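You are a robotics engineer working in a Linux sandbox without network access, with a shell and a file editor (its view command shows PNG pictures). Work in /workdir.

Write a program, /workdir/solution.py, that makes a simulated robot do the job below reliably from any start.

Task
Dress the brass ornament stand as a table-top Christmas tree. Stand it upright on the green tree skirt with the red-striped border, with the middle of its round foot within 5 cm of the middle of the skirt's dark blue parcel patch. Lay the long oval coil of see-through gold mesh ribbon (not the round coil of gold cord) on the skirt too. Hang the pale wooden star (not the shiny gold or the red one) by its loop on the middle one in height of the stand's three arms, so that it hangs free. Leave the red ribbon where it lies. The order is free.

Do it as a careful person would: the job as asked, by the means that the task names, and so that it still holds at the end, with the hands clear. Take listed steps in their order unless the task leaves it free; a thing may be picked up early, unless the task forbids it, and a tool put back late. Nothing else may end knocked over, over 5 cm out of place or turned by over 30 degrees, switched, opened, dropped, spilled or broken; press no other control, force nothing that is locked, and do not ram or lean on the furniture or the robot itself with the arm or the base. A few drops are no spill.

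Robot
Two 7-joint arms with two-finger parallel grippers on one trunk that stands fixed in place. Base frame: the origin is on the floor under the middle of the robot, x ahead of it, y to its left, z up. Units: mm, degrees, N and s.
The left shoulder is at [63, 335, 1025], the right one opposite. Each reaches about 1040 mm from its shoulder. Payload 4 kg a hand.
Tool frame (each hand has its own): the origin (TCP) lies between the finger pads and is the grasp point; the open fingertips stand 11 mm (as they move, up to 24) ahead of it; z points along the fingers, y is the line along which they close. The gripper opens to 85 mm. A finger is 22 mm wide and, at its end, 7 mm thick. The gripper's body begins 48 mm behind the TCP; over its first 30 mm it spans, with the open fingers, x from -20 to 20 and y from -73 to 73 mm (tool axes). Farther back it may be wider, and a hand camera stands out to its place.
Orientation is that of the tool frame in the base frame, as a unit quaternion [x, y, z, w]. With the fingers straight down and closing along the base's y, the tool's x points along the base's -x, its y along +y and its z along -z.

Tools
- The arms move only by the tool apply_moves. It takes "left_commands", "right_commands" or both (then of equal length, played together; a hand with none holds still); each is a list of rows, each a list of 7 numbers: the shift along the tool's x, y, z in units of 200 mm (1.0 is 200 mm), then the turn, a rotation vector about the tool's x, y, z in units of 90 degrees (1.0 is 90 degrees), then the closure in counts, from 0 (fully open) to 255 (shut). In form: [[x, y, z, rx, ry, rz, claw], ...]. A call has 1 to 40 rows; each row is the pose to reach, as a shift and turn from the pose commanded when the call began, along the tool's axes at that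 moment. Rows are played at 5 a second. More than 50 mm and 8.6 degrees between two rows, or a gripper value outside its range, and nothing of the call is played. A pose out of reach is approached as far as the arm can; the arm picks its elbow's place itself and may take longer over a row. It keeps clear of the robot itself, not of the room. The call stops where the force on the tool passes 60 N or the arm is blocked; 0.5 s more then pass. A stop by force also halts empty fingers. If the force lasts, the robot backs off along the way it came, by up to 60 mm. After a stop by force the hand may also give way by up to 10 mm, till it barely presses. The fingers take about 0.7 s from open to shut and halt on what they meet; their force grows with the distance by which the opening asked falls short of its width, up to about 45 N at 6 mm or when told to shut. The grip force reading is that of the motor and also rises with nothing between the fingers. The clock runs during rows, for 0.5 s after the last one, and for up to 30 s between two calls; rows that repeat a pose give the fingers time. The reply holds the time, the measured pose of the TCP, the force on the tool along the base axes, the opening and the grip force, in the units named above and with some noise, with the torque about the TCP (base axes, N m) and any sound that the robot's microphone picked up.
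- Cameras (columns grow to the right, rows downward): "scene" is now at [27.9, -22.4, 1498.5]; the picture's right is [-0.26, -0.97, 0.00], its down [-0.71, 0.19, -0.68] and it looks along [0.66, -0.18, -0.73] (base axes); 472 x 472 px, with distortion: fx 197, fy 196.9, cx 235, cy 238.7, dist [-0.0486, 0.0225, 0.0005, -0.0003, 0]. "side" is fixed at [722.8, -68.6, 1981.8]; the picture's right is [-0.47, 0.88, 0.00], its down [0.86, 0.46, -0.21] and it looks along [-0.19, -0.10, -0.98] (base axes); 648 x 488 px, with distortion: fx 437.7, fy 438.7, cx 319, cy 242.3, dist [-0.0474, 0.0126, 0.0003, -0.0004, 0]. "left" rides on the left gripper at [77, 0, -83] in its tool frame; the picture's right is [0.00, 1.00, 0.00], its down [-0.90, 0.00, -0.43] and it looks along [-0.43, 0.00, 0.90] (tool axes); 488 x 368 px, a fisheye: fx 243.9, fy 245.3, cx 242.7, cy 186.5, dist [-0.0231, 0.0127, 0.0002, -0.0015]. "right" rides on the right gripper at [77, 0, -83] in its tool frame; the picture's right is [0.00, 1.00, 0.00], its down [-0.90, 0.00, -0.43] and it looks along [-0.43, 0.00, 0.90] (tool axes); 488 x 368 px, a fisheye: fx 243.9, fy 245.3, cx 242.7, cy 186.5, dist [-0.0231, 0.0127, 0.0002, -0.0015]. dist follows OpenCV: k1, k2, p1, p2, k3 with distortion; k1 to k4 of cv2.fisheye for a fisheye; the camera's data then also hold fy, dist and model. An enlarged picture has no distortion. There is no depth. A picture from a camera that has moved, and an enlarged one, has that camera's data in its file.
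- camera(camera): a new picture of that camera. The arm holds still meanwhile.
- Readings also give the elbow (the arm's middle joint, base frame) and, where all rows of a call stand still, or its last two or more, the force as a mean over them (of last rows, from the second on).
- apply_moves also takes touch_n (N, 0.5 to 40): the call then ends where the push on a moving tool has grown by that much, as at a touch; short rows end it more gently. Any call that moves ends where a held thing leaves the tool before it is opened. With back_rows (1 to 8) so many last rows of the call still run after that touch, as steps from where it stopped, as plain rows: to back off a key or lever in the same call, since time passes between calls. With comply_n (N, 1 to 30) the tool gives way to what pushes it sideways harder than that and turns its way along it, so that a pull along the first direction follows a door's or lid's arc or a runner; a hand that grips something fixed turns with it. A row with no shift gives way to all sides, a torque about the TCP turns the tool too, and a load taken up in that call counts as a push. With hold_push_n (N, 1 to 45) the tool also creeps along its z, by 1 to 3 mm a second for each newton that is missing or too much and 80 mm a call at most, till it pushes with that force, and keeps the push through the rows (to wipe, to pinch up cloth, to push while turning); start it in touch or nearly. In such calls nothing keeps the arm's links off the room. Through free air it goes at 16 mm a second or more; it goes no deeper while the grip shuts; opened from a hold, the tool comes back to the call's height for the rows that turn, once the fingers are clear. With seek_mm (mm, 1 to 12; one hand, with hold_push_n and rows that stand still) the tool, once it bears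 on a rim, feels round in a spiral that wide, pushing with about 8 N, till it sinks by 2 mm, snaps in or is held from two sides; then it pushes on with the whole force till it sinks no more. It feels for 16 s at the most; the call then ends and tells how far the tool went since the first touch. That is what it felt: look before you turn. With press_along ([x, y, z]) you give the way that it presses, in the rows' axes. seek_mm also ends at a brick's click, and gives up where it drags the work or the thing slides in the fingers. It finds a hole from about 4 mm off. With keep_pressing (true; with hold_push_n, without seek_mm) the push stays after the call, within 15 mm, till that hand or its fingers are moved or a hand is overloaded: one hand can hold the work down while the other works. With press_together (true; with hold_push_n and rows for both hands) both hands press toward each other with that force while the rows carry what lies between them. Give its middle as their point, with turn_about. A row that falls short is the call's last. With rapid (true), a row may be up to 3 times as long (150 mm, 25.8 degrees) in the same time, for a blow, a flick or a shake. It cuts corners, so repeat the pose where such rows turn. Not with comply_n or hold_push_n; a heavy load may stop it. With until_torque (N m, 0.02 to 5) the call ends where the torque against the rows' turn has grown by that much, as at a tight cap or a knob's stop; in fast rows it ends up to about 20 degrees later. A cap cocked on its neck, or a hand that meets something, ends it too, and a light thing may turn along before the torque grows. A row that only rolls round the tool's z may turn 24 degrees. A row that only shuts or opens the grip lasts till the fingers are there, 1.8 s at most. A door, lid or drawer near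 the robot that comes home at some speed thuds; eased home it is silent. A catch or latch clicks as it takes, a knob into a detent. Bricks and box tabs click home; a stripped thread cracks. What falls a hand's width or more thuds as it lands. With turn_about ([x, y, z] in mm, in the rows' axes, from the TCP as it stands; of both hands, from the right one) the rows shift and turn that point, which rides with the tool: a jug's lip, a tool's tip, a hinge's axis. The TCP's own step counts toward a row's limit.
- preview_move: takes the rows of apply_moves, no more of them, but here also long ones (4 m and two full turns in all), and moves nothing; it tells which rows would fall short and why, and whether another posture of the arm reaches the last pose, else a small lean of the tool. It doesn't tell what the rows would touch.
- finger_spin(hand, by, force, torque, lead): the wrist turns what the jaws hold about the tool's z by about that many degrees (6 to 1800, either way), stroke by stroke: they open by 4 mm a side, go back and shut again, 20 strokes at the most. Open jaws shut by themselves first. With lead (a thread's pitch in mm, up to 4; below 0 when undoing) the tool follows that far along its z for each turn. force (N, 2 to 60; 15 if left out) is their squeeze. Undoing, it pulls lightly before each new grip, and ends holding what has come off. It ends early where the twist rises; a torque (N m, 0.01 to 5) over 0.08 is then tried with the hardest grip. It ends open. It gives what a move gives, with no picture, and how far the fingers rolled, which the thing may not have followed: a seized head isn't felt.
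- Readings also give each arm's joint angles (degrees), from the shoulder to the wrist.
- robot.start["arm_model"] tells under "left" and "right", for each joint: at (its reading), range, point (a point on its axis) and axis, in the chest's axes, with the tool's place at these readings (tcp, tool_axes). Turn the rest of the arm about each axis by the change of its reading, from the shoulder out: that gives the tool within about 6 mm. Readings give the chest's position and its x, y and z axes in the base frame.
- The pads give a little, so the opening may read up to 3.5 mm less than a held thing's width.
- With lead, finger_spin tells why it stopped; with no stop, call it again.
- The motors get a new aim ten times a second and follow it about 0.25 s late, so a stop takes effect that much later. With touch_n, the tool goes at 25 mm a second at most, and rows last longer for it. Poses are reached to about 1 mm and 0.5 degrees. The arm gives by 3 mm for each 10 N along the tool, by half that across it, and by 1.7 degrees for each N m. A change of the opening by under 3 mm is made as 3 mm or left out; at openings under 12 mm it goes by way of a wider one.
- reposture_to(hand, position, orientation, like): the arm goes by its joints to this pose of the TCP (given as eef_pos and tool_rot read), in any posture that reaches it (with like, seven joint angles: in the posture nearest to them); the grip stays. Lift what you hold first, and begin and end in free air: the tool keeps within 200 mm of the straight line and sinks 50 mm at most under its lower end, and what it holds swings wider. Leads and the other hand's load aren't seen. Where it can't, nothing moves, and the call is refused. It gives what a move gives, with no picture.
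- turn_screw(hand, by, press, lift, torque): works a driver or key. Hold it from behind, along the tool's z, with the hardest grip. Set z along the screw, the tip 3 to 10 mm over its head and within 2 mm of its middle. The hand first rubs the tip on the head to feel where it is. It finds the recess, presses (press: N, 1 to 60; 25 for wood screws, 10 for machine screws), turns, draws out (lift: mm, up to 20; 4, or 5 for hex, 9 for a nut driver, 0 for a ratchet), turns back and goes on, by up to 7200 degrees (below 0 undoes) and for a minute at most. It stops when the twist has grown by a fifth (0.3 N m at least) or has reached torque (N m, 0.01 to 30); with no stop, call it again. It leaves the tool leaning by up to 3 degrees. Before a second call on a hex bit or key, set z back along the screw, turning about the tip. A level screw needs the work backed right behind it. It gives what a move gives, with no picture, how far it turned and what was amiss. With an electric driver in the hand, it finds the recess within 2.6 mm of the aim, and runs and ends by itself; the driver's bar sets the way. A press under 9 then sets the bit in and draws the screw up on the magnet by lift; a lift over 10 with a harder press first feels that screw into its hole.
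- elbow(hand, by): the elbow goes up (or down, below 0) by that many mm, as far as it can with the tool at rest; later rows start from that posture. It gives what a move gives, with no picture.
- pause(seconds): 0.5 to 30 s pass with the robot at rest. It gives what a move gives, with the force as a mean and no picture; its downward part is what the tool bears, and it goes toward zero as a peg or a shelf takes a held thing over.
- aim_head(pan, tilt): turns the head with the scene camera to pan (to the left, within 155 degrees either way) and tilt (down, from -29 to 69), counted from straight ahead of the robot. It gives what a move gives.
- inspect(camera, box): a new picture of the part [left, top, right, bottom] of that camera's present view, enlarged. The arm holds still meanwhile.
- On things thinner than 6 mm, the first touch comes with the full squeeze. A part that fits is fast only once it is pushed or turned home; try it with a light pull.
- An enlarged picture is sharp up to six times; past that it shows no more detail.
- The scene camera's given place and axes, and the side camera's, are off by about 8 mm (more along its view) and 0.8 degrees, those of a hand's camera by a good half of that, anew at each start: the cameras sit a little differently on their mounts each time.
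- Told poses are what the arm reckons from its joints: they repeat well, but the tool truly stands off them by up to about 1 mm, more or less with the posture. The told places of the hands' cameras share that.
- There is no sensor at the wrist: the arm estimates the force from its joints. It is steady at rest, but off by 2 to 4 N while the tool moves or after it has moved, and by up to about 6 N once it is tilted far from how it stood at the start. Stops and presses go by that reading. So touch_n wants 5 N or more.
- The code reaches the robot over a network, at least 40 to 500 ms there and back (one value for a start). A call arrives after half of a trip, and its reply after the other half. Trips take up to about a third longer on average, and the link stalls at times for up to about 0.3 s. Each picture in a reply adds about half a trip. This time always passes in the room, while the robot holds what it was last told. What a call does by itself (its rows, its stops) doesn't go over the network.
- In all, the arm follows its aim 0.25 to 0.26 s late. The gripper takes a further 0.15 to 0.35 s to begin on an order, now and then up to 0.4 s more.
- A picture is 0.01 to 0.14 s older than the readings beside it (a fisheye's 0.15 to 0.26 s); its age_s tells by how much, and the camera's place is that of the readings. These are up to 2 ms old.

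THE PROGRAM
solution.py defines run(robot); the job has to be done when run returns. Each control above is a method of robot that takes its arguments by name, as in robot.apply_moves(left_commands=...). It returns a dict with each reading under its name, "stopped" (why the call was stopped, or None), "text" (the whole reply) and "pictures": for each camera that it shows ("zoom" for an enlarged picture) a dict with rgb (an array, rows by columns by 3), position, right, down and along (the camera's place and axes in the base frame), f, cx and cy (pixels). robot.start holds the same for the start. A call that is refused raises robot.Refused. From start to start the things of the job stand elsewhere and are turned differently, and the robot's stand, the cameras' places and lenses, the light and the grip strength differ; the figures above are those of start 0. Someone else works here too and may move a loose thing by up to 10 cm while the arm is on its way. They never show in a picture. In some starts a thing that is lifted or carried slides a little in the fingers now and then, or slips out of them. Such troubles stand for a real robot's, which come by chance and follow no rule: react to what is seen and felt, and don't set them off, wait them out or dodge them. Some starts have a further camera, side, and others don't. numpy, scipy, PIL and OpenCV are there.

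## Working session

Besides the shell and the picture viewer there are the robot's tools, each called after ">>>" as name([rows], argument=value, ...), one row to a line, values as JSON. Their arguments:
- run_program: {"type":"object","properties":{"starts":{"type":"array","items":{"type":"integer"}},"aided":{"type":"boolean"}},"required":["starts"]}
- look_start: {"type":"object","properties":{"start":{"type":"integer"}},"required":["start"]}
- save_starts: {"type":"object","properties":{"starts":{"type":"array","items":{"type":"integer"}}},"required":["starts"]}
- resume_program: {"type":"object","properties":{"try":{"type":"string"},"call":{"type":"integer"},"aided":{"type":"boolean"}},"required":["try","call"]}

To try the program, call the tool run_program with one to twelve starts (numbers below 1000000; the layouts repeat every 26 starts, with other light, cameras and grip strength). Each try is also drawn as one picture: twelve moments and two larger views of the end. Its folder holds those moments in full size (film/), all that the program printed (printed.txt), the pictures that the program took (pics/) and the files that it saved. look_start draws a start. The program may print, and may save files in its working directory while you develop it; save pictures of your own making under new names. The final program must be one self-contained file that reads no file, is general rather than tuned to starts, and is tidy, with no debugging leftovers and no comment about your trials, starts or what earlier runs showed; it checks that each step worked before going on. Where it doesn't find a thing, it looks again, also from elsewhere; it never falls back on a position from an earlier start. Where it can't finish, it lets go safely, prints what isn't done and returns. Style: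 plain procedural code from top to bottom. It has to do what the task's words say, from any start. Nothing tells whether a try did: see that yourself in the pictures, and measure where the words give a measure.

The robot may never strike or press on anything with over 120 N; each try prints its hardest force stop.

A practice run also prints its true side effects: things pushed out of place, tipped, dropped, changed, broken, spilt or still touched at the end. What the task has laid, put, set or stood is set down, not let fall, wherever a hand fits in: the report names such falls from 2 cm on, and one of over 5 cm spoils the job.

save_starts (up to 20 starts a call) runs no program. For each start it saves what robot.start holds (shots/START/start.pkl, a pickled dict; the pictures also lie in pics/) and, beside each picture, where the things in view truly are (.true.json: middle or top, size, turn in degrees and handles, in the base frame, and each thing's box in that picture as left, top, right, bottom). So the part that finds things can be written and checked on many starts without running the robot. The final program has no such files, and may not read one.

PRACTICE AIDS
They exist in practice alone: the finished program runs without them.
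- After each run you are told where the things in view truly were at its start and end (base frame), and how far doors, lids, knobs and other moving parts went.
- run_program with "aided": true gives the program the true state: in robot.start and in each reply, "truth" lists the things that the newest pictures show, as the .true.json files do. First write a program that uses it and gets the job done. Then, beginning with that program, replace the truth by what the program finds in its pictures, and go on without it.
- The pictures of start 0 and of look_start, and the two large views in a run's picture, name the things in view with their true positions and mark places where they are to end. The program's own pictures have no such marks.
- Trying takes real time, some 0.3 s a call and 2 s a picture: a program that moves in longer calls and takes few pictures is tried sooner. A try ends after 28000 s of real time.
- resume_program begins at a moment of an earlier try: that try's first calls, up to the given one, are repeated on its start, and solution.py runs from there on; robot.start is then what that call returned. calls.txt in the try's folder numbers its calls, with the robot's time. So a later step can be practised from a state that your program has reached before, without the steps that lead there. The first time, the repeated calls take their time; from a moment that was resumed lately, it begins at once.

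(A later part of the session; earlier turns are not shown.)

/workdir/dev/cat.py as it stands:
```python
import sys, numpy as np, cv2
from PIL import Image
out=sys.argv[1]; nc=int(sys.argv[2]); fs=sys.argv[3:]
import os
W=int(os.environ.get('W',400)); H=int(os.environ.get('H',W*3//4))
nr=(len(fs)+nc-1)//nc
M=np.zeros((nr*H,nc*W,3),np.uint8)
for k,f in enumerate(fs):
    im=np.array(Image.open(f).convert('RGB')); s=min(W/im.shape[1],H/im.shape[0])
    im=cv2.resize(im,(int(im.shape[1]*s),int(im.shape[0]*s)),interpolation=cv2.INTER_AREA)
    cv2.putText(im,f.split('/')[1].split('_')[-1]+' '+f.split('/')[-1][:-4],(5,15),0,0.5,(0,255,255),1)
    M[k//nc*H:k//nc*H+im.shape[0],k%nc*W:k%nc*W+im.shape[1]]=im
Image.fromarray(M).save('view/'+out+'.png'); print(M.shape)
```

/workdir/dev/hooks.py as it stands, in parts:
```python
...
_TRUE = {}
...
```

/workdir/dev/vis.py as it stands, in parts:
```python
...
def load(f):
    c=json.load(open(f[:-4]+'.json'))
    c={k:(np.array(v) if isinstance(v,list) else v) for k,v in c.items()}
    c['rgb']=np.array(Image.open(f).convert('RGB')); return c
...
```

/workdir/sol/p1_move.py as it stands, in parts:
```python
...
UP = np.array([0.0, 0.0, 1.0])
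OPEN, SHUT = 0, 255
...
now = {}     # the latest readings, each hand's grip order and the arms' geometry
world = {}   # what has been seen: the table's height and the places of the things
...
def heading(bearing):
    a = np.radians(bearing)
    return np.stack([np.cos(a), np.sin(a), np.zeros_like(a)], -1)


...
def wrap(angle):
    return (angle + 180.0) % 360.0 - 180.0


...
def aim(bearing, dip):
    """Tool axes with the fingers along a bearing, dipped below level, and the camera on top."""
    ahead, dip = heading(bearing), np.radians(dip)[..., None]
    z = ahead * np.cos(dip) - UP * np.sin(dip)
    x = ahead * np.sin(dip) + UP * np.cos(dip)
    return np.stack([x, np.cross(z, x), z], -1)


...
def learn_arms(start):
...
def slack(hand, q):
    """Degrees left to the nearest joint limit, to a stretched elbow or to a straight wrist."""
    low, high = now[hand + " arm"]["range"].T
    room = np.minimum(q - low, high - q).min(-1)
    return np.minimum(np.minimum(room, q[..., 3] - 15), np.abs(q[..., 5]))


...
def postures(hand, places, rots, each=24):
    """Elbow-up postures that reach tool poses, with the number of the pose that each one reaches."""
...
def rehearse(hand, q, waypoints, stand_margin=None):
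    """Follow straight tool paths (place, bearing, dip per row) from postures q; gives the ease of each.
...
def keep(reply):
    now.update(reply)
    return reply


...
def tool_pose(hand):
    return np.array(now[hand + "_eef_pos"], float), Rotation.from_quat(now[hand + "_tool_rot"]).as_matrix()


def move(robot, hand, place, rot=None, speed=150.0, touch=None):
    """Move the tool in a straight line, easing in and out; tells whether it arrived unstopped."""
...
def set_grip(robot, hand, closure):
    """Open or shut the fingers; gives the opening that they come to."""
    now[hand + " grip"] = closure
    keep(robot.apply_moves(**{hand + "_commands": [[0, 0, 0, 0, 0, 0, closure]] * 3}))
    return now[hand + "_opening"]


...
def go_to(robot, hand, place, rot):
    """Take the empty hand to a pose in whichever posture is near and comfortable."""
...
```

```bash
cd /workdir && cat dev/ex3.py; python3 - <<'E'
import json
for n in range(26):
    t=json.load(open(f'/workdir/shots/{n}/pics/000_scene.true.json'))['things']
    d={x['name']:x for x in t}
    s=d.get('brass ornament stand'); w=d.get('wooden star ornament'); k=d.get('tree skirt'); c=d.get('gold wired mesh ribbon')
    import os
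    print(n, s and (s['centre'][:2], (s['yaw']+115)%360), w and (w['centre'][:2], w['yaw']), k and k['centre'][:2], c and c['centre'][:2], os.path.exists(f'/workdir/shots/{n}/pics/000_side.png'))
E
```

```text
def look(robot, cam, tag, box=None):
    now['tag'] = tag
    r = robot.inspect(camera=cam, box=box) if box else robot.camera(camera=cam)
    return list(r['pictures'].values())[0]
def tr_stand():
    st = _TRUE['brass ornament stand']
    return np.array([*(np.array(st['centre']) + 17.5 * heading(st['yaw']))[:2], st['foot_top_z'][0], st['yaw'] + 115])
def run(robot):
    keep(robot.start); learn_arms(robot.start)
    now['left grip'] = now['right grip'] = OPEN
    world['table'] = 760.
    world['stand'] = tr_stand()
    star = np.array(_TRUE['wooden star ornament']['centre']) + [0, 15, -4]
    world['table edge'] = star[0] - 65
    coil = np.array(_TRUE['gold wired mesh ribbon']['centre']) * [1, 1, 0] + [-5, 0, 760]
    for h in ('left', 'right'):
        move(robot, h, tool_pose(h)[0] * [1, 1, 0] + 1240 * UP)
    # ribbon
    R = aim(0., 70.)
    go_to(robot, 'left', coil + [-60, 0, 260], R)
    look(robot, 'left', 'coil')
    g = coil + [0, 44, 40]
    move(robot, 'left', g + [0, 0, 80], R)
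    look(robot, 'left', 'coil')
    move(robot, 'left', g, R, speed=50, touch=8)
    look(robot, 'left', 'coil')
    print('load', load(robot, 'left'))
    set_grip(robot, 'left', SHUT)
    look(robot, 'left', 'coil')
    move(robot, 'left', g + [0, 0, 35], R, speed=50)
    print('load', load(robot, 'left'), _TRUE['gold wired mesh ribbon'])
    look(robot, 'left', 'coil'); print(_TRUE['gold wired mesh ribbon'])
    R2 = aim(-45., 70.)
    move(robot, 'left', coil + [-65, -400, 75] + 44 * heading(45.), R2, speed=100)
    look(robot, 'left', 'coil'); print(_TRUE['gold wired mesh ribbon'])
    move(robot, 'left', tool_pose('left')[0] - 45 * UP, R2, speed=20, touch=6)
    look(robot, 'left', 'coil'); print(_TRUE['gold wired mesh ribbon'])
    set_grip(robot, 'left', 90)
    move(robot, 'left', tool_pose('left')[0] + 200 * UP, R2, speed=100)
    look(robot, 'left', 'coil'); print(_TRUE['gold wired mesh ribbon'])
    set_grip(robot, 'left', OPEN)
    go_to(robot, 'left', np.array([330, 600, 1150.]), aim(30., 80.))
    # star
    R = aim(-90., 90.)
    g = star + [0, 12.6, 0]
    go_to(robot, 'right', g + 130 * UP, R)
    look(robot, 'right', 'star')
    set_grip(robot, 'right', 55)
    move(robot, 'right', g + 35 * UP, R)
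    look(robot, 'right', 'star')
    move(robot, 'right', g + 5 * UP, R, speed=15, touch=6)
    move(robot, 'right', tool_pose('right')[0] + 5 * UP, R)
    set_grip(robot, 'right', SHUT)
    look(robot, 'right', 'star')
    move(robot, 'right', g + 100 * UP, R)
    look(robot, 'right', 'star'); print(_TRUE['wooden star ornament'])
    s = world['stand']; d = heading(s[3]); R = aim(s[3] + 180, 15.)
    loop = 73.6 * R[:, 0] + 16 * R[:, 2]
    pre = s[:3] + 264 * UP + 150 * d - loop
    q, _ = postures('right', pre, R, each=80)
    q = q[np.argmax(np.minimum(slack('right', q), 30) - 0.2 * np.abs(q[:, 2]) - 0.05 * np.abs(q - joints('right')).sum(1))]
    print('travel', travel(robot, 'right', q, carrying=True))
    look(robot, 'right', 'hang'); print(_TRUE['wooden star ornament'])
    move(robot, 'right', pre - 85 * d, R, speed=25, touch=6)
    look(robot, 'right', 'hang'); print(_TRUE['wooden star ornament'])
    move(robot, 'right', pre - 85 * d - 18 * UP, R, speed=25, touch=6)
    look(robot, 'right', 'hang'); print(_TRUE['wooden star ornament'])
    set_grip(robot, 'right', OPEN)
    move(robot, 'right', pre + 10 * d - 18 * UP, R, speed=60)
    for k in range(3):
        look(robot, 'right', 'hang'); print(_TRUE['wooden star ornament']); robot.pause(seconds=2)
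0 ([489.0, -442.0], 331.0) ([430.0, -103.0], 180.0) [726.0, 65.0] [708.0, 381.0] True
1 ([462.0, -524.0], 305.0) ([430.0, -203.0], 180.0) [726.0, -35.0] [708.0, 281.0] True
2 ([541.0, -463.0], 26.0) ([480.0, -203.0], 180.0) [776.0, -35.0] [758.0, 281.0] True
3 ([580.0, -359.0], 147.0) ([380.0, -103.0], -180.0) [676.0, 66.0] [658.0, 382.0] True
4 ([660.0, -540.0], 92.0) ([480.0, -153.0], 180.0) [776.0, 15.0] [758.0, 331.0] True
5 ([617.0, -277.0], 203.0) ([430.0, -103.0], 180.0) [726.0, 65.0] [708.0, 381.0] True
6 ([527.0, -433.0], 175.0) ([480.0, -103.0], 180.0) [776.0, 65.0] [758.0, 381.0] True
7 ([660.0, -374.0], 109.0) ([430.0, -103.0], 180.0) [726.0, 65.0] [708.0, 381.0] True
8 ([619.0, -361.0], 49.0) ([430.0, -103.0], 180.0) [726.0, 65.0] [708.0, 381.0] True
9 ([542.0, -571.0], 337.0) ([380.0, -203.0], 180.0) [676.0, -35.0] [658.0, 281.0] True
10 ([648.0, -441.0], 355.0) ([430.0, -153.0], 180.0) [726.0, 15.0] [708.0, 331.0] True
11 ([511.0, -528.0], 320.0) ([480.0, -203.0], 180.0) [776.0, -35.0] [758.0, 281.0] True
12 ([569.0, -385.0], 244.0) ([430.0, -103.0], 180.0) [726.0, 65.0] [708.0, 381.0] True
13 ([791.0, -424.0], 49.0) ([480.0, -153.0], 180.0) [776.0, 15.0] [758.0, 331.0] True
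14 ([556.0, -444.0], 183.0) ([380.0, -103.0], 180.0) [676.0, 65.0] [658.0, 381.0] True
15 ([617.0, -411.0], 139.0) ([380.0, -153.0], -180.0) [676.0, 16.0] [658.0, 332.0] True
16 ([640.0, -380.0], 9.0) ([380.0, -153.0], -180.0) [676.0, 16.0] [658.0, 332.0] True
17 ([729.0, -311.0], 348.0) ([480.0, -103.0], 180.0) [776.0, 65.0] [758.0, 381.0] True
18 ([577.0, -382.0], 195.0) ([380.0, -203.0], 180.0) [676.0, -35.0] [658.0, 281.0] True
19 ([559.0, -397.0], 149.0) ([480.0, -103.0], -180.0) [776.0, 66.0] [758.0, 382.0] True
20 ([798.0, -410.0], 174.0) ([480.0, -103.0], 180.0) [776.0, 65.0] [758.0, 381.0] True
21 ([580.0, -595.0], 194.0) ([430.0, -203.0], -180.0) [726.0, -34.0] [708.0, 282.0] True
22 ([471.0, -336.0], 118.0) ([430.0, -153.0], 180.0) [726.0, 15.0] [708.0, 331.0] True
23 ([575.0, -451.0], 69.0) ([430.0, -103.0], 180.0) [726.0, 65.0] [708.0, 381.0] True
24 ([733.0, -443.0], 274.0) ([430.0, -153.0], 180.0) [726.0, 15.0] [708.0, 331.0] True
25 ([502.0, -530.0], 120.0) ([430.0, -153.0], 180.0) [726.0, 15.0] [708.0, 331.0] True
```

```bash
cd /workdir && cat > dev/ex5.py <<'E'

def look(robot, cam, tag, box=None):
    now['tag'] = tag
    r = robot.inspect(camera=cam, box=box) if box else robot.camera(camera=cam)
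    return list(r['pictures'].values())[0]
def tr_stand():
    st = _TRUE['brass ornament stand']
    return np.array([*(np.array(st['centre']) + 17.5 * heading(st['yaw']))[:2], st['foot_top_z'][0], st['yaw'] + 115])
def tr_star():
    t = _TRUE['wooden star ornament']; b = t['yaw'] + 90
    return np.array(t['centre']) * [1, 1, 0] + 760 * UP - 23 * heading(b), b
def run(robot):
    keep(robot.start); learn_arms(robot.start)
    now['left grip'] = now['right grip'] = OPEN
    world['table'] = 760.
    world['stand'] = tr_stand()
    star, b = tr_star()
    world['table edge'] = star[0] - 65
    for h in ('left', 'right'):
        move(robot, h, tool_pose(h)[0] * [1, 1, 0] + 1240 * UP)
    go_to(robot, 'left', np.array([330, 600, 1150.]), aim(30., 80.))
    go_to(robot, 'right', star + 130 * UP, aim(-90., 90.))
    for ang, off in ((0, -10), (0, 0), (18, 0), (-18, 0), (54, 0), (0, -22)):
        star, b = tr_star()
        R = aim(wrap(b + ang), 90.)
        g = star + off * heading(b)
        move(robot, 'right', g + 40 * UP, R)
        move(robot, 'right', g + 17 * UP, R, speed=30)
        look(robot, 'right', 'star')
        set_grip(robot, 'right', SHUT)
        look(robot, 'right', 'star')
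        print('ANG', ang, off, 'opening', now['right_opening'], now['right_eef_pos'], _TRUE['wooden star ornament'])
        move(robot, 'right', g + 30 * UP, R, speed=30)
        look(robot, 'right', 'star')
        print('   lifted', now['right_opening'], _TRUE['wooden star ornament'])
        move(robot, 'right', g + 18 * UP, R, speed=30)
        set_grip(robot, 'right', OPEN)
        move(robot, 'right', g + 40 * UP, R)
        look(robot, 'right', 'star')
E
cat sol/p1_move.py dev/ex5.py dev/hooks.py > solution.py
```

```text
(no output)
```

>>> run_program(starts=[12], aided=true)

```text
start 12: the program ran to its end; ended at 106 s after 74 calls; force stops 1, the hardest at 60 N; side effects: none; picture: runs/009_start12/film.png
truly, at the start (base frame, mm): brass ornament stand middle [569.0, -385.0, 952.0], turned 129.0 degrees; tree skirt middle [726.0, 65.0, 766.0], its own corners [[579.0, -86.0, 771.0], [580.0, -86.0, 776.0], [579.0, -86.0, 762.0], [579.0, -86.0, 767.0]], 26% lying open; gold wired mesh ribbon middle [708.0, 381.0, 792.0], its own corners [[570.0, 375.0, 760.0], [570.0, 375.0, 823.0], [731.0, 442.0, 823.0], [731.0, 442.0, 760.0]], 14% lying open; wooden star ornament middle [430.0, -103.0, 764.0], turned 180.0 degrees; middle arm of the stand top [527.0, -434.0, 1022.0], turned -26.0 degrees
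truly, at the end (base frame, mm): brass ornament stand middle [569.0, -385.0, 952.0], turned 129.0 degrees; tree skirt middle [726.0, 65.0, 766.0], its own corners [[579.0, -86.0, 771.0], [580.0, -86.0, 776.0], [579.0, -86.0, 762.0], [579.0, -86.0, 767.0]], 26% lying open; gold wired mesh ribbon middle [708.0, 381.0, 792.0], its own corners [[570.0, 375.0, 760.0], [570.0, 375.0, 823.0], [731.0, 442.0, 823.0], [731.0, 442.0, 760.0]], 14% lying open; wooden star ornament middle [452.0, -67.0, 764.0], turned -179.0 degrees; middle arm of the stand top [527.0, -434.0, 1022.0], turned -26.0 degrees; right back drawer middle [554.0, -42.0, 584.0], slid to 0.0 (shut 0.0, open 320.0); gold cord garland middle [514.0, 647.0, 765.0]; pine cone ornament middle [425.0, 830.0, 810.0], turned -90.0 degrees
truly, parts that move: right back drawer slides from 0 (shut) to 320 (open) mm: 0 at the start, 0 to 0 on the way, 0 at the end
10, 106, 12, 35, -80] F[-0.8, -0.2, 0.1] o85.2/0  
      ## TRUE wooden star ornament [430.0, -102.0, 764.0] -> [451.0, -73.0, 764.0] -179.0 90
   #56 t83 apply_ r p[431, -80, 792] q[27, 39, -10, 105, 12, 37, -79] F[-2.7, -6.1, 10.4] o0.8/31 stopped in row 1 (right hand): the held thing left the tool; the commanded pose is now the measured one 
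ANG 54 0 opening 0.8 [430.8, -79.6, 791.5] {'name': 'wooden star ornament', 'centre': [451.0, -72.0, 764.0], 'size': [80.0, 8.0, 114.0], 'yaw': -179.0, 'tilt': 90, 'foot_top_z': [760.0, 768.0]}
   #58 t85 apply_ r p[431, -77, 792] q[27, 39, -11, 105, 11, 36, -79] F[-1.0, -1.6, 12.5] o0.0/31  
   lifted 0.0 {'name': 'wooden star ornament', 'centre': [451.0, -69.0, 764.0], 'size': [80.0, 8.0, 114.0], 'yaw': -179.0, 'tilt': 90, 'foot_top_z': [760.0, 768.0]}
   #60 t87 apply_ r p[432, -75, 792] q[27, 39, -11, 105, 11, 36, -78] F[-0.9, -0.6, -0.6] o0.0/32 stopped in row 4 (right hand): the force on the tool passed its limit at 60 N (the readings are from after the stop); the commanded pose is now the measured one 
   #61 t89 apply_ r p[431, -75, 791] q[27, 39, -11, 105, 11, 36, -79] F[0.2, -0.4, -1.3] o85.2/0  
   #62 t91 apply_ r p[429, -79, 800] q[27, 38, -10, 105, 11, 38, -78] F[0.8, 0.8, -2.2] o85.2/0  
   #64 t94 apply_ r p[452, -21, 800] q[42, 42, 6, 94, -6, 44, -123] F[0.4, -2.3, -0.4] o85.2/0  
   #65 t96 apply_ r p[451, -21, 777] q[42, 44, 6, 95, -6, 41, -122] F[0.2, 0.1, 1.1] o85.2/0  
   #67 t99 apply_ r p[451, -21, 778] q[41, 44, 4, 95, -4, 41, -124] F[1.8, -1.2, 2.2] o63.6/39  
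ANG 0 -22 opening 63.6 [451.0, -20.6, 778.2] {'name': 'wooden star ornament', 'centre': [452.0, -67.0, 764.0], 'size': [80.0, 8.0, 114.0], 'yaw': -179.0, 'tilt': 90, 'foot_top_z': [760.0, 768.0]}
      ## TRUE wooden star ornament [452.0, -67.0, 764.0] -> [453.0, -67.0, 775.0] -178.0 90
   #69 t100 apply_ r p[451, -22, 789] q[41, 43, 4, 95, -4, 42, -123] F[0.3, -1.1, -2.3] o63.6/39  
   lifted 63.6 {'name': 'wooden star ornament', 'centre': [453.0, -67.0, 775.0], 'size': [80.0, 8.0, 114.0], 'yaw': -178.0, 'tilt': 90, 'foot_top_z': [770.0, 779.0]}
      ## TRUE wooden star ornament [453.0, -67.0, 775.0] -> [452.0, -67.0, 764.0] -179.0 90
   #71 t102 apply_ r p[451, -21, 778] q[41, 44, 4, 95, -5, 41, -124] F[1.3, -1.0, -0.8] o63.6/39  
   #72 t104 apply_ r p[451, -21, 777] q[41, 44, 4, 95, -5, 41, -124] F[1.1, -0.4, -0.6] o85.2/0  
   #73 t105 apply_ r p[451, -21, 800] q[41, 42, 5, 94, -4, 44, -124] F[0.7, -0.1, -1.3] o85.2/0  
cpu 1 s
```

```bash
cd /workdir && grep -E "ANG|lifted" runs/009_start12/printed.txt | cut -c1-200; ls runs/009_start12/pics | grep png | tr '\n' ' '; python3 dev/cat.py a 3 $(ls runs/009_start12/pics/*right.png | sed -n '2,4p;6,8p;22,24p')
```

```text
ANG 0 -10 opening 72.0 [430.0, -70.7, 777.0] {'name': 'wooden star ornament', 'centre': [430.0, -103.0, 764.0], 'size': [80.0, 8.0, 114.0], 'yaw': -180.0, 'tilt': 90, 'foot_top_z': [760.0, 768.0]}
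   lifted 72.0 {'name': 'wooden star ornament', 'centre': [430.0, -102.0, 777.0], 'size': [80.0, 8.0, 114.0], 'yaw': -180.0, 'tilt': 90, 'foot_top_z': [773.0, 781.0]}
ANG 0 0 opening 79.2 [430.9, -81.2, 777.7] {'name': 'wooden star ornament', 'centre': [431.0, -103.0, 764.0], 'size': [80.0, 8.0, 114.0], 'yaw': -180.0, 'tilt': 90, 'foot_top_z': [760.0, 768.0]}
   lifted 79.2 {'name': 'wooden star ornament', 'centre': [432.0, -104.0, 776.0], 'size': [80.0, 8.0, 114.0], 'yaw': -180.0, 'tilt': 90, 'foot_top_z': [772.0, 780.0]}
ANG 18 0 opening 76.0 [430.1, -80.1, 777.2] {'name': 'wooden star ornament', 'centre': [434.0, -102.0, 764.0], 'size': [80.0, 8.0, 114.0], 'yaw': -179.0, 'tilt': 90, 'foot_top_z': [760.0, 768.0]}
   lifted 76.0 {'name': 'wooden star ornament', 'centre': [435.0, -102.0, 776.0], 'size': [80.0, 8.0, 114.0], 'yaw': -179.0, 'tilt': 90, 'foot_top_z': [771.0, 781.0]}
ANG -18 0 opening 76.0 [433.5, -80.0, 777.7] {'name': 'wooden star ornament', 'centre': [431.0, -102.0, 764.0], 'size': [80.0, 8.0, 114.0], 'yaw': -179.0, 'tilt': 90, 'foot_top_z': [760.0, 768.0]}
   lifted 76.0 {'name': 'wooden star ornament', 'centre': [431.0, -102.0, 776.0], 'size': [80.0, 8.0, 114.0], 'yaw': -179.0, 'tilt': 89, 'foot_top_z': [772.0, 781.0]}
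ANG 54 0 opening 0.8 [430.8, -79.6, 791.5] {'name': 'wooden star ornament', 'centre': [451.0, -72.0, 764.0], 'size': [80.0, 8.0, 114.0], 'yaw': -179.0, 'tilt': 90, 'foot_top_z': [760.0, 768.0]}
   lifted 0.0 {'name': 'wooden star ornament', 'centre': [451.0, -69.0, 764.0], 'size': [80.0, 8.0, 114.0], 'yaw': -179.0, 'tilt': 90, 'foot_top_z': [760.0, 768.0]}
ANG 0 -22 opening 63.6 [451.0, -20.6, 778.2] {'name': 'wooden star ornament', 'centre': [452.0, -67.0, 764.0], 'size': [80.0, 8.0, 114.0], 'yaw': -179.0, 'tilt': 90, 'foot_top_z': [760.0, 768.0]}
   lifted 63.6 {'name': 'wooden star ornament', 'centre': [453.0, -67.0, 775.0], 'size': [80.0, 8.0, 114.0], 'yaw': -178.0, 'tilt': 90, 'foot_top_z': [770.0, 779.0]}
000_left.png 000_right.png 000_scene.png 000_side.png 014_right.png 017_right.png 019_right.png 024_right.png 027_right.png 030_right.png 032_right.png 037_right.png 041_right.png 043_right.png 045_right.png 050_right.png 054_right.png 056_right.png 059_right.png 063_right.png 068_right.png 070_right.png 072_right.png 078_right.png 082_right.png 084_right.png 086_right.png 091_right.png (900, 1200, 3)
```

View /workdir/view/a.png

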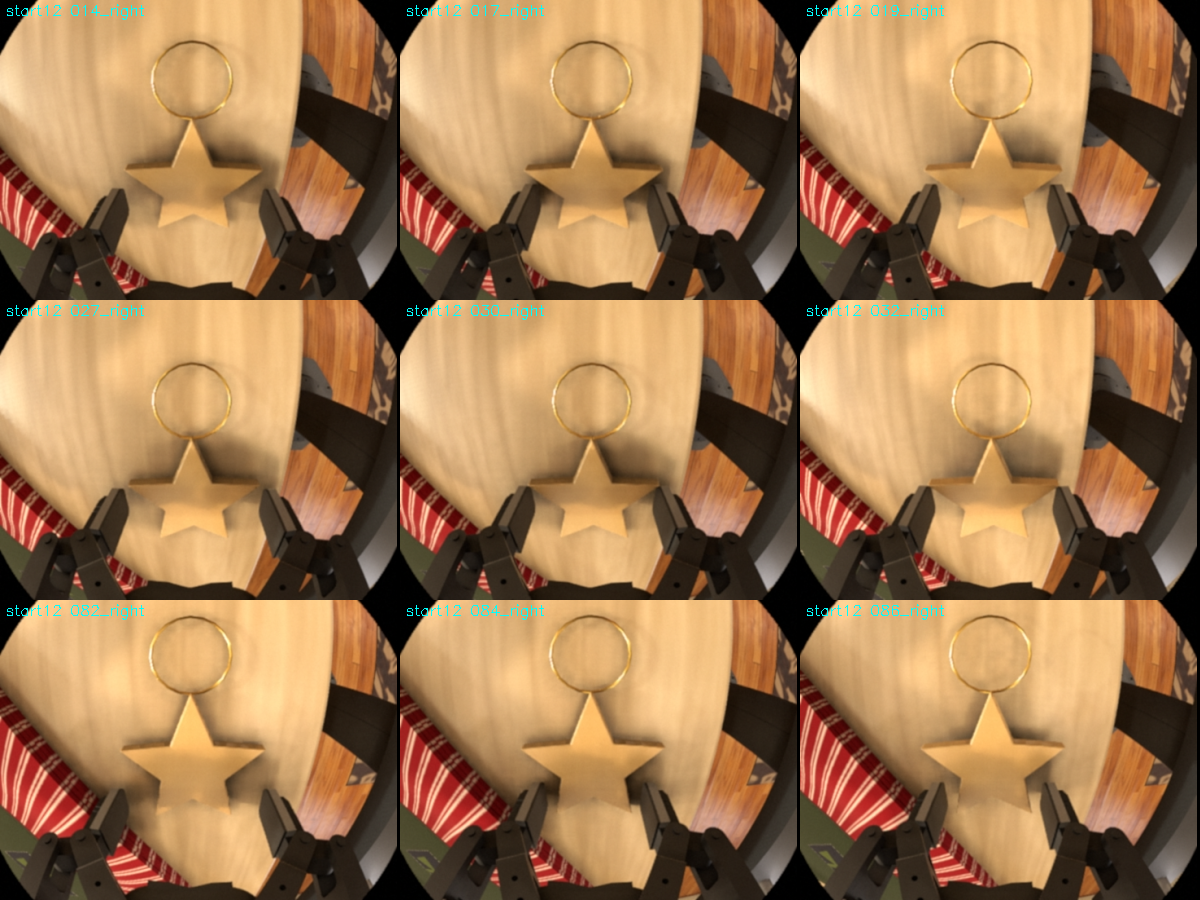

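```bash
cd /workdir && cat > dev/t4.py <<'E'
import pickle, sys, time
exec(open('/workdir/sol/p1_move.py').read())
np.set_printoptions(precision=0, suppress=True, linewidth=220)
st = pickle.load(open('/workdir/shots/0/start.pkl','rb'))
now.update(st); learn_arms(st); world['table']=760.
print(now['right arm']['range'].T)
q,_=postures('left',np.array([330,600,1150.]),aim(30.,80.),80); now['left_joint angles']=q[np.argmin(np.abs(q[:,2]))]
print('hang ease by m')
ms=np.arange(170,320,10.); print(ms)
for dx,dy in ((-50,0),(-50,-100),(0,-50),(50,0),(50,-100)):
  for dip in (5.,15.):
    pole=np.array([692+dx,149+dy,770.]); out=[]
    for m in ms:
        R=aim(m+180,dip); loop=79*R[:,0]+13*R[:,2]
        pre=pole+264*UP+160*heading(m)-loop
        q,_=postures('right',pre,R,60)
        if not len(q): out.append(-99); continue
        q=q[q[:,5]<0] if (q[:,5]<0).any() else q
        o=np.ones(len(q))
        e=rehearse('right',q,[(pre*o[:,None],(m+180)*o,dip*o),((pre-90*heading(m)-15*UP)*o[:,None],(m+180)*o,dip*o)])
        out.append(np.minimum(e,slack('right',q)).max())
    print(dx,dy,dip,np.array(out))
print('stand grip ease by heading at the patch')
As=np.arange(-30,150,10.); print(As)
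for dx,dy in ((-50,0),(-50,-100),(0,-50),(50,0),(50,-100)):
    pole=np.array([692+dx,149+dy,835.]); out=[]
    for a in As:
        R=aim(a,10.)
        q,_=postures('right',pole,R,60)
        if not len(q): out.append(-99); continue
        o=np.ones(len(q))
        e=rehearse('right',q,[(pole*o[:,None],a*o,10*o),((pole-150*R[:,2])*o[:,None],a*o,10*o)])
        out.append(np.minimum(e,slack('right',q)).max())
    print(dx,dy,np.array(out))
q,_=postures('right',np.array([330,-600,1150.]),aim(-30.,80.),80); now['right_joint angles']=q[np.argmin(np.abs(q[:,2]))]
print('orbit')
for dx,dy in ((-50,0),(-50,-100),(0,-50),(50,0),(50,-100)):
  pole=np.array([692+dx,149+dy,770.])
  for m in (250.,270.):
    world['stand']=np.r_[pole,m]
    for flip in (0,180):
      out=[]
      for bf,px in ((130,40),(140,85),(150,140)):
       for dip in (80.,90.,100.):
        def wp(b,px,py,z): return pole+heading(b)*(50-px)+heading(b+90)*(42-py)+(z-770)*UP
        W=[(wp(0.,-16,-232,934),0.),(wp(0.,-16,-232,794),0.),(wp(0.,-16,-232,934),0.)]+[(wp(b,-16+(px+16)*b/bf,-232,934),b) for b in np.linspace(0,bf,6)[1:]]+[(wp(float(bf),px,-114,890),bf),(wp(float(bf),px,-154,804),bf),(wp(float(bf),px,-200,1000),bf)]
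        d=dip if flip==0 else 180-dip
        q,_=postures('left',W[0][0],aim(W[0][1]+flip,d),60)
        if not len(q): out.append(-99); continue
        o=np.ones(len(q))
        e=rehearse('left',q,[(p*o[:,None],(b+flip)*o,d*o) for p,b in W],0)
        out.append(e.max())
      print(dx,dy,m,flip,np.array(out))
E
time python3 dev/t4.py
```

```text
[[-175. -126. -175.    2. -175. -117. -175.]
 [ 175.  126.  175.  145.  175.  117.  175.]]
hang ease by m
[170. 180. 190. 200. 210. 220. 230. 240. 250. 260. 270. 280. 290. 300. 310.]
-50 0 5.0 [ 22.  25.  31.  18.   9.   6.  10.  20.  34.  50.  52.  34. -99. -99. -99.]
-50 0 15.0 [ 28.  34.  31.  17.   8.   5.   9.  19.  33.  49.  51.  34. -99. -99. -99.]
-50 -100 5.0 [ 24.  27.  13. -99. -99. -99.   7.  20.  35.  52.  43.  29. -99. -99. -99.]
-50 -100 15.0 [ 30.  28.  13. -99. -99. -99.   6.  19.  34.  52.  44.  28. -99. -99. -99.]
0 -50 5.0 [ 30.  37.  25.  14.   9.   9.  17.  29.  44.  54.  45.   9. -99. -99. -99.]
0 -50 15.0 [ 32.  39.  25.  13.   7.   8.  16.  28.  43.  55.  44.   9. -99. -99. -99.]
50 0 5.0 [ 33.  41.  38.  27.  21.  21.  28.  39.  54.  49.  26. -99. -99. -99. -99.]
50 0 15.0 [ 36.  50.  38.  26.  20.  20.  27.  38.  53.  51.  28. -99. -99. -99. -99.]
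50 -100 5.0 [ 41.  34.  22.  13.  11.  15.  25.  38.  55.  51.  24. -99. -99. -99. -99.]
50 -100 15.0 [ 47.  34.  21.  13.  10.  14.  24.  38.  54.  51.  25. -99. -99. -99. -99.]
stand grip ease by heading at the patch
[-30. -20. -10.   0.  10.  20.  30.  40.  50.  60.  70.  80.  90. 100. 110. 120. 130. 140.]
-50 0 [-90.  19.  19.  12.  19.  25.  18.  16.  19.  27.  39.  52.  48.  32. -90. -99. -99. -99.]
-50 -100 [ 21.  21.  19.  12.  19.  10.   6.   7.  14.  25.  39.  52.  47.  32. -90. -99. -99. -99.]
0 -50 [ 18.  30.  32.  35.  31.  22.  18.  18.  24.  34.  48.  50.  38.  10. -99. -99. -99. -99.]
50 0 [-99.  10.  35.  44.  45.  35.  31.  30.  36.  45.  49.  35.  12. -99. -99. -99. -99. -99.]
50 -100 [ 26.  39.  45.  40.  29.  22.  20.  24.  32.  44.  51.  41.  22. -99. -99. -99. -99. -99.]
orbit
-50 0 250.0 0 [ 19.  24. -99.  10.  13. -99. -90. -90. -99.]
-50 0 250.0 180 [ 17.   8. -99.  10.   9. -99. -90. -90. -99.]
-50 0 270.0 0 [ 19.  24. -99.  10.  13. -99. -90. -90. -99.]
-50 0 270.0 180 [ 17.   8. -99.  10.   9. -99. -90. -90. -99.]
-50 -100 250.0 0 [ 14.  16. -99. -90.   4. -99. -90. -90. -99.]
-50 -100 250.0 180 [ 15.  18. -99. -90.   4. -99. -90. -90. -99.]
-50 -100 270.0 0 [ 14.  16. -99. -90.   4. -99. -90. -90. -99.]
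-50 -100 270.0 180 [ 15.  18. -99. -90.   4. -99. -90. -90. -99.]
0 -50 250.0 0 [ 14. -99. -99. -90. -99. -99. -90. -99. -99.]
0 -50 250.0 180 [ 13. -99. -99. -90. -99. -99. -90. -99. -99.]
0 -50 270.0 0 [ 14. -99. -99. -90. -99. -99. -90. -99. -99.]
0 -50 270.0 180 [ 13. -99. -99. -90. -99. -99. -90. -99. -99.]
50 0 250.0 0 [-99 -99 -99 -99 -99 -99 -99 -99 -99]
50 0 250.0 180 [-99 -99 -99 -99 -99 -99 -99 -99 -99]
50 0 270.0 0 [-99 -99 -99 -99 -99 -99 -99 -99 -99]
50 0 270.0 180 [-99 -99 -99 -99 -99 -99 -99 -99 -99]
50 -100 250.0 0 [-90. -99. -99. -90. -99. -99. -90. -99. -99.]
50 -100 250.0 180 [-90. -99. -99. -90. -99. -99. -90. -99. -99.]
50 -100 270.0 0 [-90. -99. -99. -90. -99. -99. -90. -99. -99.]
50 -100 270.0 180 [-90. -99. -99. -90. -99. -99. -90. -99. -99.]
real	0m15.058s
user	0m14.745s
sys	0m0.117s
```

```bash
cd /workdir && cat > dev/t5.py <<'E'
import pickle, sys, time
exec(open('/workdir/sol/p1_move.py').read())
np.set_printoptions(precision=0, suppress=True, linewidth=220)
st = pickle.load(open('/workdir/shots/0/start.pkl','rb'))
now.update(st); learn_arms(st); world['table']=760.
q,_=postures('right',np.array([330,-600,1150.]),aim(-30.,80.),80); now['right_joint angles']=q[np.argmin(np.abs(q[:,2]))]
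apex=np.array([975,310,0.]); patch=np.array([692,149,0.])
def margin(c,b):
    pts=np.array([c+s*150*heading(b) for s in (-1,1)])-apex
    r=np.hypot(pts[:,0],pts[:,1])
    return min((560-r).min(),(-pts[:,0]).min(),(-pts[:,1]).min(),(r-80).min())-59
for n in (215.,220.,225.,230.,235.,240.,250.,260.,270.,290.):
  b=n-270
  ts=np.arange(-100,250,5.)
  mg=np.array([margin(patch+150*heading(n)+t*heading(b),b) for t in ts])
  t=ts[np.argmax(mg>=mg.max()-4)]
  c0=patch+150*heading(n)+t*heading(b)
  print('n',n,'t',t,'c',c0[:2],'margin',round(mg.max()),end='  ')
  for dx,dy in ((-50,0),(0,-50),(50,0),(50,-100)):
    out=[]
    for dip in (45.,55.,65.):
        o3=np.array([dx,dy,0.])
        g=np.array([758,423,800.])+o3; e=c0+o3+50*heading(b)+42*heading(b+90)+810*UP
        W=[(g+140*UP,0.),(g,0.),(g+140*UP,0.),(e+140*UP-60*heading(b+90),b),(e,b),(e+200*UP-60*heading(b),b)]
        q,_=postures('left',W[0][0],aim(0.,dip),60)
        if not len(q): out.append(-99); continue
        o=np.ones(len(q))
        out.append(rehearse('left',q,[(p*o[:,None],bb*o,dip*o) for p,bb in W]).max())
    print(np.array(out),end=' ')
  print()
E
time python3 dev/t5.py
```

```text
n 215.0 t 20.0 c [581.  47.] margin 4  [27. 36. 46.] [38. 47. 48.] [46. 48. 41.] [40. 47. 44.] 
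n 220.0 t 45.0 c [606.  18.] margin 7  [30. 38. 48.] [40. 47. 48.] [46. 48. 41.] [40. 47. 34.] 
n 225.0 t 75.0 c [639. -10.] margin 13  [33. 42. 45.] [40. 47. 43.] [46. 48. 38.] [40. 38. 14.] 
n 230.0 t 100.0 c [672. -30.] margin 21  [35. 44. 45.] [37. 47. 29.] [43. 43. 22.] [ 38.  22. -90.] 
n 235.0 t 130.0 c [712. -48.] margin 32  [37. 44. 39.] [37. 33.  3.] [ 39.  26. -90.] [ 25. -90. -90.] 
n 240.0 t 140.0 c [738. -51.] margin 39  [37. 44. 29.] [ 39.  22. -90.] [ 36.  13. -90.] [ 10. -90. -90.] 
n 250.0 t 105.0 c [739. -28.] margin 30  [37. 43. 32.] [ 41.  25. -90.] [ 35.  17. -90.] [ 13. -90. -90.] 
n 260.0 t 75.0 c [740. -12.] margin 21  [37. 43. 32.] [ 39.  24. -90.] [ 34.  16. -90.] [ 10. -90. -90.] 
n 270.0 t 55.0 c [747.  -1.] margin 14  [37. 41. 28.] [ 33.  17. -90.] [ 31.   7. -90.] [-90. -90. -90.] 
n 290.0 t 20.0 c [762.  15.] margin 8  [33. 32. 14.] [ 12. -90. -90.] [  3. -90. -90.] [-90. -90. -90.] 
real	0m9.568s
user	0m9.628s
sys	0m0.064s
```

```bash
cd /workdir && python3 - <<'E'
import pickle, numpy as np
st = pickle.load(open('/workdir/shots/0/start.pkl','rb'))
print(st.keys())
for k,p in st['pictures'].items(): print(k,{a:(b if a!='rgb' else b.shape) for a,b in p.items()})
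print(st['arm_model']['right'])
L=pickle.load(open('runs/005_start2/log.pkl','rb')) if __import__('os').path.exists('runs/005_start2/log.pkl') else None
print(L and len(L))
E
ls runs/005_start2/pics | head -40; cat runs/005_start2/pics/*zoom*.json | head -c 900
```

```text
dict_keys(['stopped', 'text', 't', 'left_eef_pos', 'left_tool_rot', 'left_contact_force', 'left_ft_torque', 'left_opening', 'left_grip_force', 'left_joint angles', 'left_elbow', 'right_eef_pos', 'right_tool_rot', 'right_contact_force', 'right_ft_torque', 'right_opening', 'right_grip_force', 'right_joint angles', 'right_elbow', 'chest position', 'chest axes', 'head pan, tilt', 'pictures', 'arm_model'])
scene {'position': array([  27.9,  -22.4, 1498.5]), 'right': array([-0.2578, -0.9662,  0.    ]), 'down': array([-0.7059,  0.1884, -0.6828]), 'along': array([ 0.6597, -0.1761, -0.7306]), 'f': 197.0, 'cx': 235.0, 'cy': 238.7, 'fy': 196.9, 'dist': array([-0.0486,  0.0225,  0.0005, -0.0003,  0.    ]), 'model': 'radial', 'age_s': 0.038, 'rgb': (472, 472, 3)}
right {'position': array([ 243.8, -199.3, 1294.6]), 'right': array([ 0.0014,  1.    , -0.0018]), 'down': array([ 9.030e-01, -6.000e-04,  4.297e-01]), 'along': array([ 0.4297, -0.0022, -0.903 ]), 'f': 243.9, 'cx': 242.7, 'cy': 186.5, 'fy': 245.3, 'dist': array([-0.0231,  0.0127,  0.0002, -0.0015]), 'model': 'fisheye', 'age_s': 0.214, 'rgb': (368, 488, 3)}
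left {'position': array([ 291.7,   76.1, 1250.7]), 'right': array([ 0.001 ,  1.    , -0.0019]), 'down': array([ 9.027e-01, -1.000e-04,  4.303e-01]), 'along': array([ 0.4303, -0.0021, -0.9027]), 'f': 243.9, 'cx': 242.7, 'cy': 186.5, 'fy': 245.3, 'dist': array([-0.0231,  0.0127,  0.0002, -0.0015]), 'model': 'fisheye', 'age_s': 0.208, 'rgb': (368, 488, 3)}
side {'position': array([ 722.8,  -68.6, 1981.8]), 'right': array([-0.4693,  0.883 ,  0.    ]), 'down': array([ 0.863 ,  0.4587, -0.2118]), 'along': array([-0.187 , -0.0994, -0.9773]), 'f': 437.7, 'cx': 319.0, 'cy': 242.3, 'fy': 438.7, 'dist': array([-0.0474,  0.0126,  0.0003, -0.0004,  0.    ]), 'model': 'radial', 'age_s': 0.026, 'rgb': (488, 648, 3)}
{'at': [64.42, -3.35, 34.92, 78.79, 1.95, 103.99, 150.84], 'range': [[-175.0, 175.0], [-126.0, 126.0], [-175.0, 175.0], [2.0, 145.0], [-175.0, 175.0], [-117.0, 117.0], [-175.0, 175.0]], 'point': [[60.0, -330.0, -128.4], [64.8, -332.3, 0.0], [65.3, -346.2, 210.0], [56.8, -351.7, 420.3], [230.5, -247.9, 470.7], [320.2, -197.8, 496.3], [320.0, -197.6, 328.8]], 'axis': [[0.0, 0.0, 1.0], [-0.902, 0.4317, 0.0], [0.0252, 0.0527, -0.9983], [-0.493, 0.8694, 0.0335], [-0.8482, -0.4716, -0.2411], [-0.4861, 0.8739, 0.0004], [0.0008, 0.0, 1.0]], 'slides': [False, False, False, False, False, False, False], 'tcp': [319.9, -197.6, 186.8], 'tool_axes': [[-1.0, 0.0013, 0.0008], [0.0013, 1.0, 0.0], [-0.0008, 0.0, -1.0]]}
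None
000_left.json
000_left.png
000_right.json
000_right.png
000_scene.json
000_scene.png
000_side.json
000_side.png
013_right.json
013_right.png
014_zoom.json
014_zoom.png
015_zoom.json
015_zoom.png
017_right.json
017_right.png
018_zoom.json
018_zoom.png
025_right.json
025_right.png
031_right.json
031_right.png
050_right.json
050_right.png
051_zoom.json
051_zoom.png
052_side.json
052_side.png
{"position": [27.2, -25.1, 1498.5], "right": [-0.2888, -0.9574, 0.0], "down": [-0.6993, 0.2109, -0.683], "along": [0.6539, -0.1972, -0.7305], "f": 556.5, "cx": 200.0, "cy": 209.2, "age_s": 0.087}{"position": [830.6, -122.8, 1912.5], "right": [-0.1607, 0.987, 0.0], "down": [0.9351, 0.1523, -0.32], "along": [-0.3159, -0.0514, -0.9474], "f": 894.9, "cx": 354.9, "cy": 231.2, "age_s": 0.071}{"position": [27.2, -25.1, 1498.5], "right": [-0.2888, -0.9574, 0.0], "down": [-0.6993, 0.2109, -0.683], "along": [0.6539, -0.1972, -0.7305], "f": 1017.8, "cx": 21.0, "cy": 251.9, "age_s": 0.098}{"position": [501.7, 47.4, 932.5], "right": [0.0024, -1.0, 0.0057], "down": [-0.5827, -0.006, -0.8127], "along": [0.8127, -0.0014, -0.5827], "f": 531.0, "cx": 237.0, "cy": 330.9, "age_s": 0.174}
```

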